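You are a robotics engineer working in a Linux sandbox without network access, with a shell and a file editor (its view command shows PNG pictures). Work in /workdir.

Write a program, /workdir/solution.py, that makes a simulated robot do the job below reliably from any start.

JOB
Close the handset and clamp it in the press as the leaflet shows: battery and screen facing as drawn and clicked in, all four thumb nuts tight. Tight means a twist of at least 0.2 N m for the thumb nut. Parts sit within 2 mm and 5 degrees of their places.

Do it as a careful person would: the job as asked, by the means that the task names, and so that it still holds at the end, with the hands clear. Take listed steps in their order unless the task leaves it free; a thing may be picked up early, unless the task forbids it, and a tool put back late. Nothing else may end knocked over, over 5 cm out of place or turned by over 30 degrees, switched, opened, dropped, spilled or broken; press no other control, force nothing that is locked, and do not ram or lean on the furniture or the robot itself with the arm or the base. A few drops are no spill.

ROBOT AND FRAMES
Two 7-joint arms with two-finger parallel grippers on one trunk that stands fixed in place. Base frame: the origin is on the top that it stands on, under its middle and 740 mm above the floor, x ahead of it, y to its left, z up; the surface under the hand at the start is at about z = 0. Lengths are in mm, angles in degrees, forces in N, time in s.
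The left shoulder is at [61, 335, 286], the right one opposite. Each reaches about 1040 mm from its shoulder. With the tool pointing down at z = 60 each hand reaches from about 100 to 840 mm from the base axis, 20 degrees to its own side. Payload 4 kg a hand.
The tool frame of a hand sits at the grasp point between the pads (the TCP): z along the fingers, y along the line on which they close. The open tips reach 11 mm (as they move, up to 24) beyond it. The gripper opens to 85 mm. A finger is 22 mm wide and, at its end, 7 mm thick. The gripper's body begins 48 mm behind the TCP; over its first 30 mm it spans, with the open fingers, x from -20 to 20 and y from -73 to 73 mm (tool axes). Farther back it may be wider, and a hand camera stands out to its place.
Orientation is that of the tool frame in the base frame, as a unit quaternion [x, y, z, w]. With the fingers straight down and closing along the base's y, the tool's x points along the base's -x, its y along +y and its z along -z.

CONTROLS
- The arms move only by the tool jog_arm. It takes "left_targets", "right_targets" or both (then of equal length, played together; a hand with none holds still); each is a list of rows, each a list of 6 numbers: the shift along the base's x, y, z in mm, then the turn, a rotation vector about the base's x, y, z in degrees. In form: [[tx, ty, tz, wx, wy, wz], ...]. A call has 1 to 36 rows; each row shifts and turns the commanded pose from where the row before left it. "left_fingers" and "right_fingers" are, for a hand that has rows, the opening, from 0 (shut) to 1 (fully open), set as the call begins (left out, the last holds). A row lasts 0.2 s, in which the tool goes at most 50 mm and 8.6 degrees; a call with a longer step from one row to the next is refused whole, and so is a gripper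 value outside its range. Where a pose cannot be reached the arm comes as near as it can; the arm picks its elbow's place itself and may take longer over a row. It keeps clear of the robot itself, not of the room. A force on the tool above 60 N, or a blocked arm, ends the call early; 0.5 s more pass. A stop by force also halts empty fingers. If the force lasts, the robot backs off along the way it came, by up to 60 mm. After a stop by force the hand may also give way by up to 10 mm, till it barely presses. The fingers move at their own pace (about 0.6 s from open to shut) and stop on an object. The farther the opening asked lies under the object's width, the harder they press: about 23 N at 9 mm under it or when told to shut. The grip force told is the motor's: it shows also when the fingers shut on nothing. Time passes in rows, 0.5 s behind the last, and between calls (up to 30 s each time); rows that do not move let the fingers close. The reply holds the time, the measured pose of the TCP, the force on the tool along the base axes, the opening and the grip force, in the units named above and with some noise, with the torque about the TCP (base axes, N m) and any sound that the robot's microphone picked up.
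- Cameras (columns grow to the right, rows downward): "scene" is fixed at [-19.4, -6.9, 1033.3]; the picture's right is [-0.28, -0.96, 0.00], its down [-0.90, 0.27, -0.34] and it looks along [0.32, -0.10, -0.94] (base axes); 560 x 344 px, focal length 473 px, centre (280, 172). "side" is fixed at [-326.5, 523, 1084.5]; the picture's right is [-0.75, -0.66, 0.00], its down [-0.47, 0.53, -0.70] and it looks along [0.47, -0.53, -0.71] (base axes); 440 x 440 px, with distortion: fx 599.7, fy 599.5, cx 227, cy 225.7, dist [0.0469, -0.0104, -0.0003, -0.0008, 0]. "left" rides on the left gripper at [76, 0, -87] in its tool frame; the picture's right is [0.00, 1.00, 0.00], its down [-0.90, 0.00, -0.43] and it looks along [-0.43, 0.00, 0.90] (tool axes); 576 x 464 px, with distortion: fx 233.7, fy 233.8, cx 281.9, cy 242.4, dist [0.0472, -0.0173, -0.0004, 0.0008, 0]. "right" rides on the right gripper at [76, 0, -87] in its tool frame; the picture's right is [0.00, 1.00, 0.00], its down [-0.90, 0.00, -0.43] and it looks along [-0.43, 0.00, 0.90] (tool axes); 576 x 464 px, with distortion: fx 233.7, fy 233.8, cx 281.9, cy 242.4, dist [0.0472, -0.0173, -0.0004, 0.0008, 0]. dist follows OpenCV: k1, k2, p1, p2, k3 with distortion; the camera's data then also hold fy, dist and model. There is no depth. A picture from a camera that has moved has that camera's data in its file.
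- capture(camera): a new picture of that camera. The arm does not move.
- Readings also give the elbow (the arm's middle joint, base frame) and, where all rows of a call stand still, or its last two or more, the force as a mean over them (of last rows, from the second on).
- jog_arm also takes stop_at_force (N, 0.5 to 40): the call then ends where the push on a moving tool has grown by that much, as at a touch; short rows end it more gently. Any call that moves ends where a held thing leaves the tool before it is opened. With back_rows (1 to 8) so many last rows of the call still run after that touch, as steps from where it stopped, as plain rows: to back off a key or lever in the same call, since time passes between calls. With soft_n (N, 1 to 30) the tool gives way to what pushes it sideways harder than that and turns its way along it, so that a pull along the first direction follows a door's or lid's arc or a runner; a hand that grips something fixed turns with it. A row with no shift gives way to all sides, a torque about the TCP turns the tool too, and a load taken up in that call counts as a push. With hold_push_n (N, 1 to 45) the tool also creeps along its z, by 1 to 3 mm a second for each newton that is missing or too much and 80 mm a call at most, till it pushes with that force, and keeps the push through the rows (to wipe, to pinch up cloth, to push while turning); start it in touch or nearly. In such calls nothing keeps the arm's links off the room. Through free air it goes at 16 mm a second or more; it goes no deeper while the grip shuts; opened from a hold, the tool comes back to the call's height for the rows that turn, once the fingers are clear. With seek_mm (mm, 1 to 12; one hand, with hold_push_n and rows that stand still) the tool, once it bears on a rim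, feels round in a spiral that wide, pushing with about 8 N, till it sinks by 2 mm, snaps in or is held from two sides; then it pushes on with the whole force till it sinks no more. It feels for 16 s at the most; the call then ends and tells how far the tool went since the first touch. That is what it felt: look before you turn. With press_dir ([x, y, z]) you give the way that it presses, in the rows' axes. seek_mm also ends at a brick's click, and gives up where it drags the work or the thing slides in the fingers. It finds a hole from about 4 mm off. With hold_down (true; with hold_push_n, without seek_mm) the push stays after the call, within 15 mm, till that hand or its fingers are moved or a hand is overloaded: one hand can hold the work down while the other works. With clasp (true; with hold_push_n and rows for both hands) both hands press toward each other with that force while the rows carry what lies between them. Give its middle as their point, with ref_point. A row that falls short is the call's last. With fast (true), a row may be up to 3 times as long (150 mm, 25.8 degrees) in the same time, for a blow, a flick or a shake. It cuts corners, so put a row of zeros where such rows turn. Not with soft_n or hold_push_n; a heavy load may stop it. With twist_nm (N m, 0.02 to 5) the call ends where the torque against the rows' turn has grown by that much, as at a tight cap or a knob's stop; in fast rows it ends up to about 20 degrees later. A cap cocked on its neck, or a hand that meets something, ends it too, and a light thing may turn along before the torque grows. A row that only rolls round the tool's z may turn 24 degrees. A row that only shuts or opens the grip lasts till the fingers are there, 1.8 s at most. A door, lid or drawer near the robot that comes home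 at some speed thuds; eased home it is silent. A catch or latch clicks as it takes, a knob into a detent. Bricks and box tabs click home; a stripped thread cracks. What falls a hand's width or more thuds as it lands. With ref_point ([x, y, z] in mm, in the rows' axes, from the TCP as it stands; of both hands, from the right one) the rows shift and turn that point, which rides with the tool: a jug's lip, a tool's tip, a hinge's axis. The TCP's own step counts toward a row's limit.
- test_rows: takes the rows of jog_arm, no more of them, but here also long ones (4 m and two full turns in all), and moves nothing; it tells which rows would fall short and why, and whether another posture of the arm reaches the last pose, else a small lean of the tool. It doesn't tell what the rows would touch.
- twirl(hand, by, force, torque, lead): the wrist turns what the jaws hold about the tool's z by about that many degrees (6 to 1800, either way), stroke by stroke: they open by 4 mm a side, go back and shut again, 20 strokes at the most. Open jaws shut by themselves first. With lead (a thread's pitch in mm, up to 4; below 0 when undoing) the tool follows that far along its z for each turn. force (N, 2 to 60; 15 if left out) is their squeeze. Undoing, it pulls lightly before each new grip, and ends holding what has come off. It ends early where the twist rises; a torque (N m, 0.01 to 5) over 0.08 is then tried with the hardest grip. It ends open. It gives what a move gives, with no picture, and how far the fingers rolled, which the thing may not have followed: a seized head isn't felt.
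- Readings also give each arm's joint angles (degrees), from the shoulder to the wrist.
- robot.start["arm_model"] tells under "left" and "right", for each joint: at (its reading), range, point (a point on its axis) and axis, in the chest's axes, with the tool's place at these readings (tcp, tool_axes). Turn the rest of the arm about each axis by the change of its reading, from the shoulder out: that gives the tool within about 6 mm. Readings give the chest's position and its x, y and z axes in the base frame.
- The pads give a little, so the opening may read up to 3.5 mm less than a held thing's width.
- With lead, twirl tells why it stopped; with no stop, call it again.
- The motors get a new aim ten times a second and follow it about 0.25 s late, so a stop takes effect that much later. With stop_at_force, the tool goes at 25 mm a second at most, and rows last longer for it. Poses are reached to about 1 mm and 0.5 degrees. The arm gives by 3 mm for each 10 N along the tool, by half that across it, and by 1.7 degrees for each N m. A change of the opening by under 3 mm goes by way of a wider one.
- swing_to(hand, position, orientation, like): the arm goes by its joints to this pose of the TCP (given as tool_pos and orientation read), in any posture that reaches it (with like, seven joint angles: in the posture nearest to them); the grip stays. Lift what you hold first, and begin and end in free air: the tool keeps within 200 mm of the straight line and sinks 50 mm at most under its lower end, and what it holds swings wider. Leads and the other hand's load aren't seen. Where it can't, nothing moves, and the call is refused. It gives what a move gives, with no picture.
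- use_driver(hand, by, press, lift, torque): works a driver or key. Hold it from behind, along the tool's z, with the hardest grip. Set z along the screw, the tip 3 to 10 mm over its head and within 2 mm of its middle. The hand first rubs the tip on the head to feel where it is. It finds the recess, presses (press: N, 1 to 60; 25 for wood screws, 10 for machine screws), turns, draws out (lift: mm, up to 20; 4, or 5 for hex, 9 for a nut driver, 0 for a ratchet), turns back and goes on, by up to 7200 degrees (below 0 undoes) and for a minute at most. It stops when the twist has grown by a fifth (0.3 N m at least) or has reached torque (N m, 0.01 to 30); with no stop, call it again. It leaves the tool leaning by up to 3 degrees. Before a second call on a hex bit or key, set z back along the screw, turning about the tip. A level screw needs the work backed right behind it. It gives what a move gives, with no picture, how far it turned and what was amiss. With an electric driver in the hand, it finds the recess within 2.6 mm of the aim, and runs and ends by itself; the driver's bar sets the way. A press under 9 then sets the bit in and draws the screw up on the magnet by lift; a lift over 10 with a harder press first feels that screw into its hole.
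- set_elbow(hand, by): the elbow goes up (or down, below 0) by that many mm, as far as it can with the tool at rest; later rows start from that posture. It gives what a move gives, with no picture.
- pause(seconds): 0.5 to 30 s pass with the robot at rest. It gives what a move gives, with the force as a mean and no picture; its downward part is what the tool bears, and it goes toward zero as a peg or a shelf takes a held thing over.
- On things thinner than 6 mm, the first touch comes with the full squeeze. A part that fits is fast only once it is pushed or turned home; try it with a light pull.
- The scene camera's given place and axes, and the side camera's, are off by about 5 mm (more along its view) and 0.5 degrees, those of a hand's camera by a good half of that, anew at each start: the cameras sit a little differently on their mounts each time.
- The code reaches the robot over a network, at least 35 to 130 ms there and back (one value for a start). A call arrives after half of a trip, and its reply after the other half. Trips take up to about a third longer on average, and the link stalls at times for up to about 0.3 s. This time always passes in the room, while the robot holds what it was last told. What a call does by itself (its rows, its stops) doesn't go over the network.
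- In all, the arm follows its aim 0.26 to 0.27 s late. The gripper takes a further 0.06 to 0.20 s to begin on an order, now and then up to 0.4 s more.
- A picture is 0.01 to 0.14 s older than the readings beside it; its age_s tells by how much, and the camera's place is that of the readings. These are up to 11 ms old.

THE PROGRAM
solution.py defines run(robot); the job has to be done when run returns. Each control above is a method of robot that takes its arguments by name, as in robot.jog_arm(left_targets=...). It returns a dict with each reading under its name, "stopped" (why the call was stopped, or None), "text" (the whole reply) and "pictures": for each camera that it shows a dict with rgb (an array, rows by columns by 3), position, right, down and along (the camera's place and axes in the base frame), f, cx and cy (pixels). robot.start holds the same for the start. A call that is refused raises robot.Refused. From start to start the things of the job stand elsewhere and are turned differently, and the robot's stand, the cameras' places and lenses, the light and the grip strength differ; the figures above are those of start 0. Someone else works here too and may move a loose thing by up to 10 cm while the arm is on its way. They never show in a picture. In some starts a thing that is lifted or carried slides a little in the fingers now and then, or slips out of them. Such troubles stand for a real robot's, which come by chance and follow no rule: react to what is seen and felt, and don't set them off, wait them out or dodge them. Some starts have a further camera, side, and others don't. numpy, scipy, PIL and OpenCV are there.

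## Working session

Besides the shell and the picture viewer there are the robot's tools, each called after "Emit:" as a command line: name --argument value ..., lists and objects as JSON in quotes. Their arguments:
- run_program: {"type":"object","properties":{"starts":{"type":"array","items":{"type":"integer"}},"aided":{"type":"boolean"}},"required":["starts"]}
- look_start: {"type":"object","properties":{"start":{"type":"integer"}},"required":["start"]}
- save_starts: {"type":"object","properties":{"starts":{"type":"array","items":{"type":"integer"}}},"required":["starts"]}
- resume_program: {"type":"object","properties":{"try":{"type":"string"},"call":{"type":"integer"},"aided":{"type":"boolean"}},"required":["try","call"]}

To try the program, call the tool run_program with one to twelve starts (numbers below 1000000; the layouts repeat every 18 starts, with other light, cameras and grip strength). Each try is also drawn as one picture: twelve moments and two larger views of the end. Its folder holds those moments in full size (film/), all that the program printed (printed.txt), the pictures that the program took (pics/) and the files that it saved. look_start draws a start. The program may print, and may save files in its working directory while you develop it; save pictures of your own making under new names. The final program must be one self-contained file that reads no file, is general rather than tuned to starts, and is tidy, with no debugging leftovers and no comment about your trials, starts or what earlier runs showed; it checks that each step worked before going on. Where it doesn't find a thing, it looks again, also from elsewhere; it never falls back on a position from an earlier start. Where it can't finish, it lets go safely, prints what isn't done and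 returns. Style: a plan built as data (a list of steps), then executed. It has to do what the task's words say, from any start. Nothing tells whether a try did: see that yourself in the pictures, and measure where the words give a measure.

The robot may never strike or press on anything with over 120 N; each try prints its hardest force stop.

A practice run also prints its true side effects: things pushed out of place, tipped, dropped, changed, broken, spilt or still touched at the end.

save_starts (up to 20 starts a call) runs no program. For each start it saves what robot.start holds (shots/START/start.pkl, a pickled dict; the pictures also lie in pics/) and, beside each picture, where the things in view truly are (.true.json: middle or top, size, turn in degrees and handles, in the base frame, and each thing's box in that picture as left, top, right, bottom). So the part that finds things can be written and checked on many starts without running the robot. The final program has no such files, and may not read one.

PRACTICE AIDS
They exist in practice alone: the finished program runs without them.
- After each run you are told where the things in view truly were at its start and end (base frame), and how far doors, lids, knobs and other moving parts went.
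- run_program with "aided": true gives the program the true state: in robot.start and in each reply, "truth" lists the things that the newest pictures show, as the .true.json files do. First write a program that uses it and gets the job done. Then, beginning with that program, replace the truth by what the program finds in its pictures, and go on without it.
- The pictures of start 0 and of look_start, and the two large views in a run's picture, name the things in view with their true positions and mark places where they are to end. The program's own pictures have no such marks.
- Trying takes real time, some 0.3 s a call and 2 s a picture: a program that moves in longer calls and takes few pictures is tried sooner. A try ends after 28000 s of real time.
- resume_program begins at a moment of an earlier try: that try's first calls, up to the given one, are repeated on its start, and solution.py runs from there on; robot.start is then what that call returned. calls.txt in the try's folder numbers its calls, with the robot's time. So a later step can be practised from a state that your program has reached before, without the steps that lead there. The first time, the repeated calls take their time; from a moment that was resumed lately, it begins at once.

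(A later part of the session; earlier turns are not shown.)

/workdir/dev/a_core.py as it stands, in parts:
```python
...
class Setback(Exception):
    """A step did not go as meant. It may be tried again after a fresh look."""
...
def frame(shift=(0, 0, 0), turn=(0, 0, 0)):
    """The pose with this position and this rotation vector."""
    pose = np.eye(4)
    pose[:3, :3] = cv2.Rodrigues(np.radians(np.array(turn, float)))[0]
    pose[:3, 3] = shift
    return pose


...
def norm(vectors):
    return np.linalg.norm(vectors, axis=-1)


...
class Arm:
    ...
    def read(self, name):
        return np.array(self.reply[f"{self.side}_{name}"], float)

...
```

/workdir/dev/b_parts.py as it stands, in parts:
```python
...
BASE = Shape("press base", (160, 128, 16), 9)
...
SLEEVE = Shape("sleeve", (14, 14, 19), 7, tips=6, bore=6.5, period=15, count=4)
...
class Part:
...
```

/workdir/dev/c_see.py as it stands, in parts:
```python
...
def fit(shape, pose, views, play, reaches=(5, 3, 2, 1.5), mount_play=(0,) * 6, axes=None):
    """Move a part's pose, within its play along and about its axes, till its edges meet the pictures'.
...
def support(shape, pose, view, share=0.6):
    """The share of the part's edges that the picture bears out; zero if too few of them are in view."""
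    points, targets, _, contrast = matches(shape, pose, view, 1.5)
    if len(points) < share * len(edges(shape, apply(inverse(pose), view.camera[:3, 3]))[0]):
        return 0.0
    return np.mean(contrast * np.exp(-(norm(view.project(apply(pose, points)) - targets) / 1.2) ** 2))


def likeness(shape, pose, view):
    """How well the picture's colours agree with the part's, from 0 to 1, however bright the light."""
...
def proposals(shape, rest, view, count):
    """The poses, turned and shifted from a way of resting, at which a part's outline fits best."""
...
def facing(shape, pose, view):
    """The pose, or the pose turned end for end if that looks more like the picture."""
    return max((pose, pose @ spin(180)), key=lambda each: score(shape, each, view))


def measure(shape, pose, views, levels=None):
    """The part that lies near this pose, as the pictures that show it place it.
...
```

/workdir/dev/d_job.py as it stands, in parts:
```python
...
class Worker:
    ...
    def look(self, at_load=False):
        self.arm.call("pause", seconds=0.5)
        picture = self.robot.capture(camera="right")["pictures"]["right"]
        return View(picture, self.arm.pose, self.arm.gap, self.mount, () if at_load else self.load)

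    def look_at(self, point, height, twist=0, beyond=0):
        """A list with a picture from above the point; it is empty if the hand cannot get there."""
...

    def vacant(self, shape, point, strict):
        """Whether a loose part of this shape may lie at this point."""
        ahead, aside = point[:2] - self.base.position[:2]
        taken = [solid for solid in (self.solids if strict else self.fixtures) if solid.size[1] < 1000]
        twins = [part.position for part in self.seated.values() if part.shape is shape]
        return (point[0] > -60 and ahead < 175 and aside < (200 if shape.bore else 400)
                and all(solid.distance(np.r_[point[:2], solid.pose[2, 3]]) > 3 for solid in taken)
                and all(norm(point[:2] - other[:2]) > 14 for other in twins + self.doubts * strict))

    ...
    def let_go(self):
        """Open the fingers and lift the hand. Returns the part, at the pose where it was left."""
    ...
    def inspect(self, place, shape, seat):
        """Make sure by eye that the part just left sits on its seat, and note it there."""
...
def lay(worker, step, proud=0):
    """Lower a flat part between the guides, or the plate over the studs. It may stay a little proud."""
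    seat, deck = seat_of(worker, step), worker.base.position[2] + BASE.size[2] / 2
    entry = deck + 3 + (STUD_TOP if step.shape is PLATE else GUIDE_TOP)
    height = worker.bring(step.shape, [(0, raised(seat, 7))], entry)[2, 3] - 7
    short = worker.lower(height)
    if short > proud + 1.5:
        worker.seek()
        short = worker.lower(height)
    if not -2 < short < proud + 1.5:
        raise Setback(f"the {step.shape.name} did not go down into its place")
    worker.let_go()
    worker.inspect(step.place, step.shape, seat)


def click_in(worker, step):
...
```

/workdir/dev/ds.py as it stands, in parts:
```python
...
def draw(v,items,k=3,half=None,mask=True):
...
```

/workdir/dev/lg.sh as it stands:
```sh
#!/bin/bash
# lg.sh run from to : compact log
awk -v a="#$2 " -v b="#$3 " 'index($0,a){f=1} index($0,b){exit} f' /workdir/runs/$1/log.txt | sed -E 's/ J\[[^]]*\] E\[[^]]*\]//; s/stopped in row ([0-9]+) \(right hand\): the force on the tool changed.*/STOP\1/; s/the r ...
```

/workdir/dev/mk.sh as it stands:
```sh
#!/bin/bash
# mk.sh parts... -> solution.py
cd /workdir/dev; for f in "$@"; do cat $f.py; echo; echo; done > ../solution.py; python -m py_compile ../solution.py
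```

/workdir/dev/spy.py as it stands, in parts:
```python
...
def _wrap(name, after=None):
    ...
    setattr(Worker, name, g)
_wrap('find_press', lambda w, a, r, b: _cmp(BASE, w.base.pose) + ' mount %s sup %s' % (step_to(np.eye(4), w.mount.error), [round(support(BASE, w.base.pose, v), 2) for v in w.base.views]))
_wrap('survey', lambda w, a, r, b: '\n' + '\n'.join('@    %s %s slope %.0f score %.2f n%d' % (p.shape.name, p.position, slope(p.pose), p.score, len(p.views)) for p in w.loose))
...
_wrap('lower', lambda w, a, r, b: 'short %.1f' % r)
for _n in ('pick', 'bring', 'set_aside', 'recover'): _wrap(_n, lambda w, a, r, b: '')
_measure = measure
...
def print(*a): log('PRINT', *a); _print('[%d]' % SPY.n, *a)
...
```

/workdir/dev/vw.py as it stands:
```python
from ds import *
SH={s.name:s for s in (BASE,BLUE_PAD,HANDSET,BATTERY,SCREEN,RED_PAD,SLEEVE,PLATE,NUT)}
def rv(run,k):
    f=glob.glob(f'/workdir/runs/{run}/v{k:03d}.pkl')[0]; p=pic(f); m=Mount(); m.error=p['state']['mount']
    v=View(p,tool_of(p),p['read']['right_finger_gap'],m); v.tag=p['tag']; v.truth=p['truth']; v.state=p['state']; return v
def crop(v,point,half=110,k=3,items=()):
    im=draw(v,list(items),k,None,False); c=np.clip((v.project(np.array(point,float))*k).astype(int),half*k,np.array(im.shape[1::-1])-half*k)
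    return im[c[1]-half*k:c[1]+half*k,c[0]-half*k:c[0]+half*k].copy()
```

View /workdir/dev/a.png

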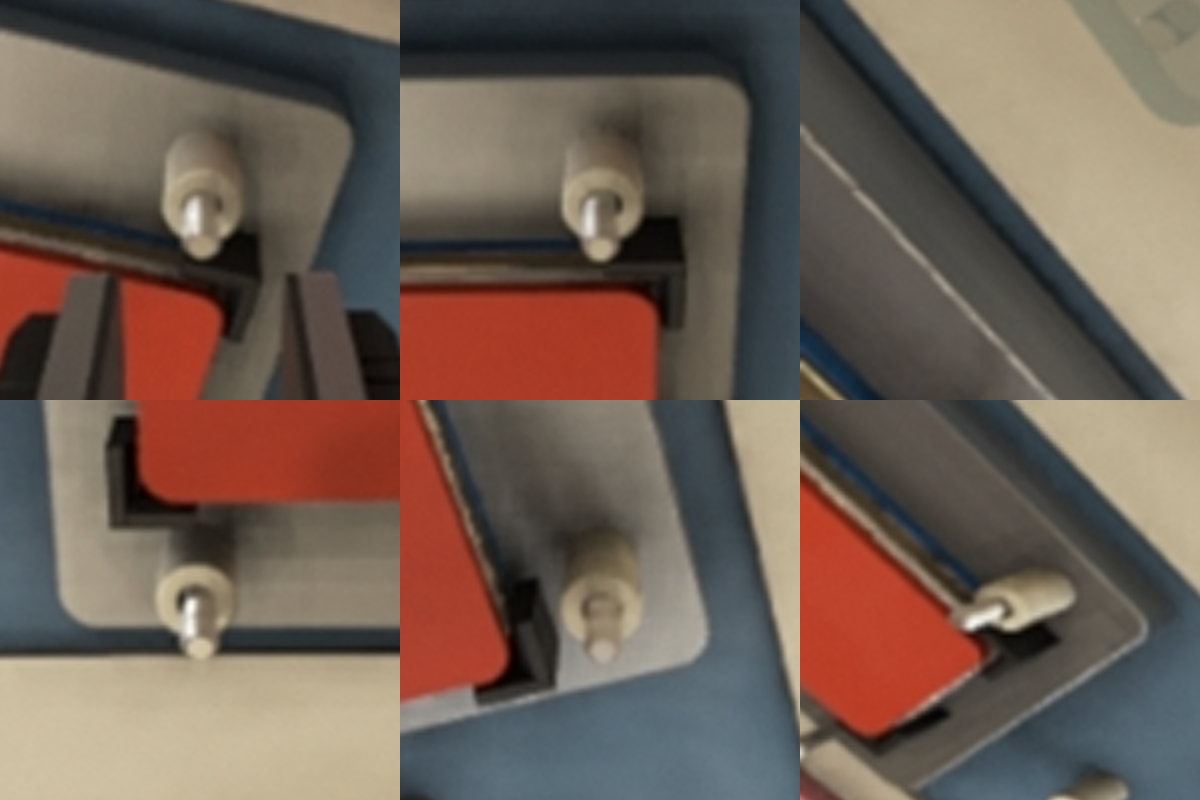

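```bash
cd /workdir/dev; cat > ed.py <<'E'
def sub(f,a,b):
    s=open(f).read(); assert s.count(a)==1,(f,s.count(a),a); open(f,'w').write(s.replace(a,b))
def span(f,a,b,new):
    s=open(f).read(); i=s.index(a); j=s.index(b,i) if b else len(s); open(f,'w').write(s[:i]+new+s[j:])
E
python - <<'E'
from ed import *
f='d_job.py'
sub(f,'''    worker.let_go()
    worker.inspect(step.place, SLEEVE, seat)
''','''    worker.let_go()
    worker.check_press()
    worker.seated[step.place] = Part(SLEEVE, seat)
''')
sub(f,'''    def vacant(self''','''    def check_press(self):
        """Make sure that the base still stands where it was found."""
        def stands(view):
            pose = fit(BASE, self.base.pose, [view], (3, 3, 0, 0, 0, 2), (3, 2, 1.5))
            return support(BASE, pose, view, 0.4) > 0.4 and norm(pose[:3, 3] - self.base.position) < 3

        if not stands(self.look()) and not any(map(stands, self.look_at(self.base.position, 190, 0, -45))):
            raise Setback("the press is not where it was")

    def vacant(self''')
f='spy.py'
sub(f,"for _n in ('pick',","_wrap('check_press', lambda w, a, r, b: '')\nATTEMPTS = 3\nfor _n in ('pick',")
sub(f,"[round(support(BASE, w.base.pose, v), 2) for v in w.base.views]","[round(float(support(BASE, w.base.pose, v)), 2) for v in w.base.views]")
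E
./mk.sh a_core b_parts c_see d_job dbg truth spy
```

```text
(no output)
```

Emit:
run_program --starts '[2,0,1,7]' --aided true

```text
start 2: the program ran to its end; ended at 1477 s after 533 calls; force stops 0; side effects: none; picture: runs/021_start2/film.png
truly, at the start (base frame, mm): press base middle [345.0, -105.0, 25.0], turned -90.0 degrees; blue silicone pad middle [280.0, 15.0, 16.0], turned -90.0 degrees; red silicone pad middle [427.0, 105.0, 17.0], turned -90.0 degrees; open handset middle [427.0, 15.0, 17.0], turned -90.0 degrees; press plate middle [423.0, -290.0, 22.0], turned -90.0 degrees; stop sleeve middle [465.0, -101.0, 10.0], turned -85.0 degrees; stop sleeve middle [345.0, -384.0, 15.0], turned -23.0 degrees; stop sleeve middle [188.0, -134.0, 10.0], turned 162.0 degrees; stop sleeve middle [231.0, -89.0, 10.0], turned 86.0 degrees; long battery middle [353.0, 180.0, 16.0], turned -90.0 degrees; new screen middle [280.0, 105.0, 16.0], turned -90.0 degrees; thumb nut middle [152.0, -236.0, 8.0], turned 83.0 degrees; thumb nut middle [117.0, -103.0, 8.0], turned -161.0 degrees; thumb nut middle [185.0, -82.0, 8.0], turned 17.0 degrees; thumb nut middle [240.0, -293.0, 13.0], turned -108.0 degrees; leaflet middle [614.0, -105.0, 133.0], turned -90.0 degrees
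truly, at the end (base frame, mm): press base middle [345.0, -105.0, 25.0], turned -90.0 degrees; blue silicone pad middle [345.0, -105.0, 18.0], turned -90.0 degrees; red silicone pad middle [345.0, -105.0, 32.0], turned -90.0 degrees; open handset middle [345.0, -105.0, 23.0], turned -90.0 degrees; press plate middle [346.0, -105.0, 52.0], turned -89.0 degrees; stop sleeve middle [397.0, -57.0, 26.0], turned -10.0 degrees; stop sleeve middle [293.0, -153.0, 26.0], turned 58.0 degrees; stop sleeve middle [396.0, -153.0, 26.0], turned 18.0 degrees; stop sleeve middle [293.0, -58.0, 26.0], turned 115.0 degrees; long battery middle [341.0, -113.0, 24.0], turned -90.0 degrees; new screen middle [345.0, -105.0, 28.0], turned -90.0 degrees; thumb nut middle [397.0, -153.0, 51.0], turned 24.0 degrees; thumb nut middle [293.0, -153.0, 51.0], turned 114.0 degrees; thumb nut middle [397.0, -57.0, 51.0], turned -28.0 degrees; thumb nut middle [293.0, -57.0, 51.0], turned -100.0 degrees; grey cloth tray middle [350.0, -640.0, 15.0], turned -90.0 degrees
[218] put sleeve 2 on its stud: the sleeve did not go onto its stud
[229] put sleeve 2 on its stud: the sleeve did not go onto its stud
[533] The handset is closed and clamped.

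start 0: the program ran to its end; ended at 152 s after 92 calls; force stops 0; side effects: none; picture: runs/021_start0/film.png
truly, at the start (base frame, mm): press base middle [345.0, -105.0, 25.0], turned -90.0 degrees; blue silicone pad middle [278.0, 20.0, 16.0], turned -87.0 degrees; red silicone pad middle [420.0, 118.0, 17.0], turned -87.0 degrees; open handset middle [425.0, 28.0, 17.0], turned -87.0 degrees; press plate middle [403.0, -300.0, 22.0], turned -99.0 degrees; stop sleeve middle [262.0, -195.0, 15.0], turned -117.0 degrees; stop sleeve middle [194.0, -283.0, 7.0], turned 82.0 degrees; stop sleeve middle [286.0, -304.0, 15.0], turned 47.0 degrees; stop sleeve middle [447.0, -417.0, 10.0], turned -161.0 degrees; long battery middle [342.0, 188.0, 16.0], turned -87.0 degrees; new screen middle [273.0, 110.0, 16.0], turned -87.0 degrees; thumb nut middle [225.0, -401.0, 13.0], turned 144.0 degrees; thumb nut middle [106.0, -137.0, 8.0], turned -44.0 degrees; thumb nut middle [169.0, -84.0, 8.0], turned 9.0 degrees; thumb nut middle [147.0, -311.0, 8.0], turned 63.0 degrees; leaflet middle [614.0, -105.0, 133.0], turned -90.0 degrees
truly, at the end (base frame, mm): press base middle [345.0, -105.0, 25.0], turned -90.0 degrees; blue silicone pad middle [278.0, 20.0, 16.0], turned -87.0 degrees; red silicone pad middle [420.0, 118.0, 17.0], turned -87.0 degrees; open handset middle [425.0, 28.0, 17.0], turned -87.0 degrees; press plate middle [403.0, -300.0, 22.0], turned -99.0 degrees; stop sleeve middle [262.0, -195.0, 15.0], turned -117.0 degrees; stop sleeve middle [194.0, -283.0, 7.0], turned 82.0 degrees; stop sleeve middle [286.0, -304.0, 15.0], turned 47.0 degrees; stop sleeve middle [447.0, -417.0, 10.0], turned -161.0 degrees; long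 battery middle [342.0, 188.0, 16.0], turned -87.0 degrees; new screen middle [273.0, 110.0, 16.0], turned -87.0 degrees; thumb nut middle [225.0, -401.0, 13.0], turned 144.0 degrees; thumb nut middle [106.0, -137.0, 8.0], turned -44.0 degrees; thumb nut middle [169.0, -84.0, 8.0], turned 9.0 degrees; thumb nut middle [147.0, -311.0, 8.0], turned 63.0 degrees; grey cloth tray middle [350.0, -640.0, 15.0], turned -90.0 degrees
[29] find the press and the parts: the press is not to be seen
[60] find the press and the parts: the press is not to be seen
[90] find the press and the parts: the press is not to be seen
[92] Not done: find the press and the parts; lay the blue pad on the base; lay the open handset on the pad; click the battery in; click the screen in; lay the red pad on the screen; put sleeve 1 on its stud; put sleeve 2 on its stud; put sleeve 3 on its stud; put sleeve 4 on its stud; lay the clear plate on; screw on nut 1; screw on nut 2; screw on nut 3; screw on nut 4; tighten nut 1; tighten nut 2; tighten nut 3; tighten nut 4

start 1: the program ran to its end; ended at 266 s after 145 calls; force stops 0; side effects: none; picture: runs/021_start1/film.png
truly, at the start (base frame, mm): press base middle [295.0, -155.0, 25.0], turned -90.0 degrees; blue silicone pad middle [140.0, -22.0, 16.0], turned -89.0 degrees; red silicone pad middle [285.0, 70.0, 17.0], turned -89.0 degrees; open handset middle [287.0, -20.0, 17.0], turned -89.0 degrees; press plate middle [357.0, -336.0, 22.0], turned -109.0 degrees; stop sleeve middle [129.0, -162.0, 10.0], turned 15.0 degrees; stop sleeve middle [221.0, -403.0, 15.0], turned 93.0 degrees; stop sleeve middle [3.0, -433.0, 10.0], turned -37.0 degrees; stop sleeve middle [80.0, -445.0, 10.0], turned -30.0 degrees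; long battery middle [210.0, 144.0, 16.0], turned -89.0 degrees; new screen middle [138.0, 68.0, 16.0], turned -89.0 degrees; thumb nut middle [196.0, -306.0, 13.0], turned 46.0 degrees; thumb nut middle [119.0, -200.0, 8.0], turned 176.0 degrees; thumb nut middle [417.0, -179.0, 8.0], turned -142.0 degrees; thumb nut middle [364.0, -465.0, 8.0], turned 108.0 degrees; leaflet middle [564.0, -155.0, 133.0], turned -90.0 degrees
truly, at the end (base frame, mm): press base middle [295.0, -155.0, 25.0], turned -90.0 degrees; blue silicone pad middle [141.0, -34.0, 16.0], turned -90.0 degrees; red silicone pad middle [285.0, 70.0, 17.0], turned -89.0 degrees; open handset middle [287.0, -20.0, 17.0], turned -89.0 degrees; press plate middle [357.0, -336.0, 22.0], turned -109.0 degrees; stop sleeve middle [129.0, -162.0, 10.0], turned 15.0 degrees; stop sleeve middle [221.0, -403.0, 15.0], turned 93.0 degrees; stop sleeve middle [3.0, -433.0, 10.0], turned -37.0 degrees; stop sleeve middle [80.0, -445.0, 10.0], turned -30.0 degrees; long battery middle [210.0, 144.0, 16.0], turned -89.0 degrees; new screen middle [138.0, 67.0, 16.0], turned -89.0 degrees; thumb nut middle [196.0, -306.0, 13.0], turned 46.0 degrees; thumb nut middle [119.0, -200.0, 8.0], turned 176.0 degrees; thumb nut middle [417.0, -179.0, 8.0], turned -142.0 degrees; thumb nut middle [364.0, -465.0, 8.0], turned 108.0 degrees; grey cloth tray middle [300.0, -690.0, 15.0], turned -90.0 degrees
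[58] lay the blue pad on the base: the fingers do not hold the blue pad
[100] lay the blue pad on the base: the fingers do not hold the blue pad
[141] lay the blue pad on the base: the fingers do not hold the blue pad
[145] Not done: lay the blue pad on the base; lay the open handset on the pad; click the battery in; click the screen in; lay the red pad on the screen; put sleeve 1 on its stud; put sleeve 2 on its stud; put sleeve 3 on its stud; put sleeve 4 on its stud; lay the clear plate on; screw on nut 1; screw on nut 2; screw on nut 3; screw on nut 4; tighten nut 1; tighten nut 2; tighten nut 3; tighten nut 4

start 7: the program ran to its end; ended at 1264 s after 509 calls; force stops 0; side effects: none; picture: runs/021_start7/film.png
truly, at the start (base frame, mm): press base middle [345.0, -405.0, 25.0], turned -90.0 degrees; blue silicone pad middle [266.0, -274.0, 16.0], turned -89.0 degrees; red silicone pad middle [412.0, -183.0, 17.0], turned -89.0 degrees; open handset middle [413.0, -273.0, 17.0], turned -89.0 degrees; press plate middle [423.0, -590.0, 22.0], turned -90.0 degrees; stop sleeve middle [465.0, -383.0, 10.0], turned 91.0 degrees; stop sleeve middle [149.0, -615.0, 10.0], turned 27.0 degrees; stop sleeve middle [179.0, -344.0, 10.0], turned -5.0 degrees; stop sleeve middle [392.0, -683.0, 15.0], turned 116.0 degrees; long battery middle [337.0, -109.0, 16.0], turned -89.0 degrees; new screen middle [265.0, -184.0, 16.0], turned -89.0 degrees; thumb nut middle [86.0, -688.0, 8.0], turned -174.0 degrees; thumb nut middle [222.0, -673.0, 13.0], turned 114.0 degrees; thumb nut middle [293.0, -560.0, 13.0], turned 94.0 degrees; thumb nut middle [177.0, -459.0, 8.0], turned 25.0 degrees; red scrap tray middle [365.0, 20.0, 15.0], turned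 -90.0 degrees
truly, at the end (base frame, mm): press base middle [345.0, -406.0, 25.0], turned -90.0 degrees; blue silicone pad middle [345.0, -406.0, 18.0], turned -90.0 degrees; red silicone pad middle [344.0, -406.0, 32.0], turned -90.0 degrees; open handset middle [345.0, -406.0, 23.0], turned -90.0 degrees; press plate middle [345.0, -406.0, 52.0], turned -90.0 degrees; stop sleeve middle [292.0, -453.0, 26.0], turned 15.0 degrees; stop sleeve middle [292.0, -357.0, 26.0], turned -34.0 degrees; stop sleeve middle [397.0, -455.0, 26.0], turned -97.0 degrees; stop sleeve middle [397.0, -358.0, 26.0], turned 85.0 degrees; long battery middle [341.0, -415.0, 24.0], turned -90.0 degrees; new screen middle [345.0, -406.0, 28.0], turned -90.0 degrees; thumb nut middle [293.0, -454.0, 51.0], turned -114.0 degrees; thumb nut middle [293.0, -358.0, 51.0], turned 157.0 degrees; thumb nut middle [397.0, -358.0, 51.0], turned 150.0 degrees; thumb nut middle [396.0, -454.0, 57.0], turned 52.0 degrees; parts board middle [353.0, -595.0, 3.0], turned -90.0 degrees
[226] put sleeve 3 on its stud: the fingers do not hold the sleeve
[440] screw on nut 4: the nut did not find its stud
[473] screw on nut 4: the thumb nut is not where it was seen
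[506] screw on nut 4: the thumb nut is not where it was seen
[509] Not done: screw on nut 4; tighten nut 1; tighten nut 2; tighten nut 3; tighten nut 4
```

```bash
cd /workdir; dev/lg.sh 021_start1 50 60 220; echo; dev/lg.sh 021_start7 205 228 | grep -v "j1 t"; echo; dev/lg.sh 021_start7 425 441; grep -A3 "@ survey" runs/021_start7/log.txt | tail -7; grep "find_press" runs/021_start[127]/log.txt | cut -c1-230
```

```text
  #51 capture v015 survey 
@ survey 
@    blue pad [139.3 -23.5  17.5] slope 0 score 0.94 n4
@    open handset [287.3 -20.7  21.3] slope 3 score 0.69 n9
@    battery [209.1 144.8  16. ] slope 0 score 0.72 n4
@    screen [138.2  67.1  19.8] slope 0 score 0.86 n4
@    red pad [285.5  70.2  19.9] slope 0 score 0.97 n4
@    clear plate [ 358.1 -336.    13.1] slope 0 score 0.94 n7
@    thumb nut [ 197.4 -306.6   16.2] slope 5 score 0.79 n10
@    thumb nut [ 416.9 -178.9   12.5] slope 0 score 0.57 n10
@    thumb nut [ 364.6 -465.8   12.5] slope 0 score 0.56 n6
@    thumb nut [ 120.2 -200.    12.5] slope 0 score 0.52 n10
@    sleeve [ 221.5 -403.4   18.2] slope 1 score 0.72 n5
@    sleeve [ 129.5 -162.3   14.5] slope 0 score 0.70 n11
@    sleeve [   3.6 -433.6   14.5] slope 0 score 0.63 n4
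@    sleeve [  81.  -445.3   14.5] slope 0 score 0.59 n4
=== lay the blue pad on the base  (call 51, t 70)
  #52 j14 fing=71 t103/126 [146.2, -19.6, 88.2] h0.9 tilt2.4 gap71.1 F[1 0 0] 
  #54 capture v016 confirm blue pad
@ confirm blue pad at [140.2 -22.8  19.3] slope 1.5 err [ 0.2 -0.8  3.3] yaw 0.1 ttilt 0
  #55 j1 t105/128 [139.9, -23.1, 62.2] h1.4 tilt2.5 gap71.1 F[0 0 0] 
  #56 j5 stop=6 t107/129 [139.6, -24.5, 37.3] h0.9 tilt2.9 gap71.1 F[0 0 0] 
  #57 j1 t108/129 [141.4, -23.3, 37.7] h0.9 tilt2.9 gap71.1 F[-1  0  1] 
  #58 j1 fing=50 t109/130 [141.8, -21.9, 39.4] h1.4 tilt2.8 gap50.5 F[0 1 5] 
SETBACK in pick the fingers do not hold the blue pad
SETBACK in bring the fingers do not hold the blue pad
PRINT lay the blue pad on the base: the fingers do not hold the blue pad
  #59 j1 fing=60 t110/132 [141.8, -21.9, 39.6] h1.4 tilt2.8 gap60.4 F[-1  0  0] 

  #205 j10 t290/276 [293.3, -452.4, 94.6] h-75.2 tilt0.3 gap14.1 F[0 0 0] 
  #207 capture v034 gauge sleeve
@ gauge sleeve change [ 0.  -0.1 -0.  -0.   0.1  0. ] at [ 293.5 -452.2   73.7] slope 0.2 err [-0.5  0.8  0.2] yaw 0.0 ttilt 0
  #214 j14 stop=4 t300/286 [292.9, -451.7, 46.4] h-75.0 tilt0.3 gap14.1 F[0 0 2] STOP14
@ lower short 0.3
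  #215 j1 fing=22 t301/286 [292.8, -451.7, 46.3] h-75.0 tilt0.3 gap22.2 F[-1 -1  0] 
  #216 j2 t302/287 [292.4, -451.9, 94.1] h-75.0 tilt0.3 gap22.2 F[1 0 0] 
  #218 capture v035 check_press 
@ check_press 
=== put sleeve 3 on its stud  (call 218, t 303)
  #219 j8 fing=32 t306/290 [154.5, -615.5, 80.0] h-14.8 tilt5.5 gap31.8 F[0 0 0] 
  #221 capture v036 confirm sleeve
@ confirm sleeve at [ 148.  -614.1    9.5] slope 0.0 err [-1.   0.9  0. ] yaw 0.0 ttilt 0
  #223 j6 stop=6 t310/293 [147.3, -612.2, 30.3] h-15.3 tilt2.7 gap31.8 F[0 0 0] 
  #226 j1 fing=5 t313/295 [147.5, -613.9, 30.2] h-15.1 tilt2.4 gap5.9 F[0 0 0] 
SETBACK in pick the fingers do not hold the sleeve
SETBACK in bring the fingers do not hold the sleeve
PRINT put sleeve 3 on its stud: the fingers do not hold the sleeve
  #227 j1 fing=16 t314/296 [147.5, -613.9, 30.2] h-15.2 tilt2.4 gap16.0 F[0 0 0] 

  #425 j1 t1146/1330 [291.3, -557.5, 27.7] h-44.9 tilt0.5 gap43.1 F[1 0 0] 
  #426 j1 t1147/1331 [290.8, -559.1, 27.8] h-44.8 tilt0.2 gap43.1 F[1 0 0] 
  #427 j1 t1148/1331 [292.1, -558.5, 27.8] h-44.8 tilt0.2 gap43.1 F[0 0 0] 
  #428 j1 t1149/1332 [291.1, -558.8, 28.7] h-44.8 tilt0.5 gap43.1 F[0 1 0] 
  #429 j1 t1150/1333 [291.4, -558.2, 27.6] h-45.3 tilt0.3 gap43.1 F[-1  0  0] 
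  #430 j1 fing=16 t1151/1334 [291.4, -559.2, 29.1] h-45.4 tilt0.1 gap23.7 F[-1 -1  5] 
  #431 j2 t1152/1336 [291.8, -557.8, 74.8] h-44.9 tilt0.1 gap23.7 F[0 0 0] 
  #432 j5 t1155/1338 [396.7, -453.3, 124.2] h-14.8 tilt0.0 gap23.7 F[ 0 -1  0] 
  #434 capture v066 gauge thumb nut
@ gauge thumb nut change [-1.7 -0.  -0.1 -0.   0.  -0. ] at [ 395.1 -452.8  104. ] slope 0.0 err [-3.9  1.2 -4.5] yaw 0.0 ttilt 1
  #435 j2 t1158/1341 [399.7, -452.2, 80.3] h-14.8 tilt0.0 gap23.7 F[-1  0  0] 
  #436 j1 t1159/1342 [398.0, -452.8, 81.1] h-14.8 tilt0.0 gap23.7 F[0 0 0] 
  #437 j1 t1160/1343 [399.7, -452.2, 80.9] h-14.8 tilt0.0 gap23.7 F[0 0 0] 
  #438 j1 t1161/1344 [398.6, -453.3, 80.9] h-14.8 tilt0.0 gap23.7 F[0 1 0] 
  #439 j3 stop=4 t1162/1346 [398.6, -453.1, 72.6] h-14.8 tilt0.0 gap23.7 F[-1  0  0] 
@ lower short -4.1
  #440 j3 hold=5 seek=4 pres=[0, 0, -1] t1171/1365 [394.6, -453.2, 71.8] h-15.2 tilt0.3 gap23.7 F[ 0 -1 -1] went: [-3.8, 0.1, -0.9] | stopped in row 3 (right hand): it sa
PRINT screw on nut 4: the nut did not find its stud
  #471 jog_a targ=14 fing=44 t1209/1399 [303.3, -317.1, 80.7] h90.2 tilt2.6 gap43.8 F[0 0 1] Tz0.00 J[-12  21 -22 140  27  23  56] E[ 200 -370  680] 
  #472 pause seco=0.5 t1210/1400 [303.5, -317.3, 80.8] h90.0 tilt2.5 gap43.8 F[0 0 1] Tz0.00 J[-12  21 -22 140  27  23  56] E[ 200 -370  680] 
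--
@ survey 
@    thumb nut [ 293.4 -489.8   12.5] slope 0 score 0.46 n1 cpu 1.8
  #504 jog_a targ=10 fing=44 t1256/1435 [293.6, -489.2, 81.3] h-89.5 tilt0.4 gap43.5 F[ 0 -1  0] Tz0.00 J[-26  22  11 134 -10  25 -44] E[ 196 -406  673] 
  #505 pause seco=0.5 t1257/1436 [293.6, -488.7, 81.3] h-89.5 tilt0.4 gap43.5 F[-1  0  0] Tz0.02 J[-26  22  11 134 -10  25 -44] E[ 198 -405  677] 
runs/021_start1/log.txt:  #5 capture v000 find_press 
runs/021_start1/log.txt:  #8 capture v001 find_press 
runs/021_start1/log.txt:  #11 capture v002 find_press 
runs/021_start1/log.txt:  #14 capture v003 find_press 
runs/021_start1/log.txt:  #17 capture v004 find_press 
runs/021_start1/log.txt:  #20 capture v005 find_press 
runs/021_start1/log.txt:  #23 capture v006 find_press 
runs/021_start1/log.txt:  #26 capture v007 find_press 
runs/021_start1/log.txt:@ find_press at [ 295.8 -155.1   11.7] slope 0.2 err [ 0.8 -0.1  3.7] yaw 0.1 ttilt 0 mount [ 1.   1.4  0.9 -0.1 -0.  -0.1] sup [0.99, 0.94, 0.92, 0.92, 0.85, 0.74] cpu 0.7
runs/021_start2/log.txt:  #5 capture v000 find_press 
runs/021_start2/log.txt:  #8 capture v001 find_press 
runs/021_start2/log.txt:  #11 capture v002 find_press 
runs/021_start2/log.txt:  #15 capture v003 find_press 
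runs/021_start2/log.txt:  #18 capture v004 find_press 
runs/021_start2/log.txt:  #22 capture v005 find_press 
runs/021_start2/log.txt:  #25 capture v006 find_press 
runs/021_start2/log.txt:  #28 capture v007 find_press 
runs/021_start2/log.txt:@ find_press at [ 344.7 -104.9    8. ] slope 0.0 err [-0.3  0.1  0. ] yaw 0.1 ttilt 0 mount [ 1.  -0.8 -0.7  0.3  0.2  0.3] sup [0.98, 0.96, 0.95, 0.92, 0.89, 0.78] cpu 0.8
runs/021_start7/log.txt:  #5 capture v000 find_press 
runs/021_start7/log.txt:  #8 capture v001 find_press 
runs/021_start7/log.txt:  #11 capture v002 find_press 
runs/021_start7/log.txt:  #14 capture v003 find_press 
runs/021_start7/log.txt:  #17 capture v004 find_press 
runs/021_start7/log.txt:  #20 capture v005 find_press 
runs/021_start7/log.txt:  #23 capture v006 find_press 
runs/021_start7/log.txt:@ find_press at [ 345.1 -404.4    8. ] slope 0.0 err [0.1 0.6 0. ] yaw 0.1 ttilt 0 mount [-1.7  3.6  0.6 -0.3  0.  -0.1] sup [0.98, 0.95, 0.92, 0.95, 0.93, 0.9] cpu 0.6
```

```bash
cd /workdir/dev; python - <<'E'
from vw import *
for k in range(4):
    v=rv('021_start0',k); rest=frame((0,0,8)); print(k,v.tool[:3,3])
    for pose in proposals(BASE,rest,v,4):
        p=facing(BASE,fit(BASE,pose,[v],(5,5,0,0,0,5),(4,2)),v); print('   ',pose[:2,3],p[:2,3],'%.2f %.2f'%(support(BASE,p,v),likeness(BASE,p,v)))
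    p=fit(BASE,frame((345,-105,8)),[v],(10,10,0,0,0,5),(8,5,3,2)); print('  true',p[:2,3],support(BASE,p,v),likeness(BASE,p,v), measure(BASE,p,[v]).score)
cv2.imwrite('a.png',draw(rv('021_start0',1),[],2))
E
```

```text
0 [ 298.6 -451.1  249.8]
    [ 273.7 -330.3] [ 276.12 -327.79] 0.53 0.42
    [ 294.7 -348.3] [ 292.14 -343.77] 0.49 0.51
    [ 177.7 -504.3] [ 173.65 -503.57] 0.32 0.34
    [ 177.7 -600.3] [ 176.34 -601.57] 0.26 0.17
  true [ 345.17 -109.59] 0.7417631542881216 0.8299135934559979 0.49026561868162577
1 [ 301.7 -151.9  252. ]
    [ 343.9 -104.8] [ 344.35 -105.86] 0.61 0.91
    [328.9 -89.8] [330.4  -87.91] 0.53 0.52
    [361.9 -89.8] [360.31 -88.02] 0.54 0.49
    [ 277.9 -257.8] [ 275.69 -261.41] 0.54 0.36
  true [ 344.34 -105.87] 0.6066507296668309 0.9096741919851223 0.7338026840709257
2 [298.9 129.6 247.3]
    [266.3 128.4] [267.05 126.21] 0.51 0.58
    [422.3  68.4] [422.82  66.01] 0.33 0.23
    [398.3 149.4] [399.54 149.32] 0.43 0.34
    [284.3 143.4] [282.19 143.1 ] 0.54 0.53
  true [ 343.36 -101.58] 0.7702459841105997 0.9714628946417089 0.6691076016895642
3 [ 301.7 -445.4  252. ]
    [ 275.9 -329.7] [ 276.53 -327.44] 0.48 0.50
    [ 275.9 -272.7] [ 276.62 -272.08] 0.50 0.41
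    [ 293.9 -344.7] [ 292.51 -343.46] 0.48 0.50
    [ 176.9 -497.7] [ 173.77 -497.21] 0.25 0.29
  true [ 346.6  -108.29] 0.0 0.641915310033027 0
```

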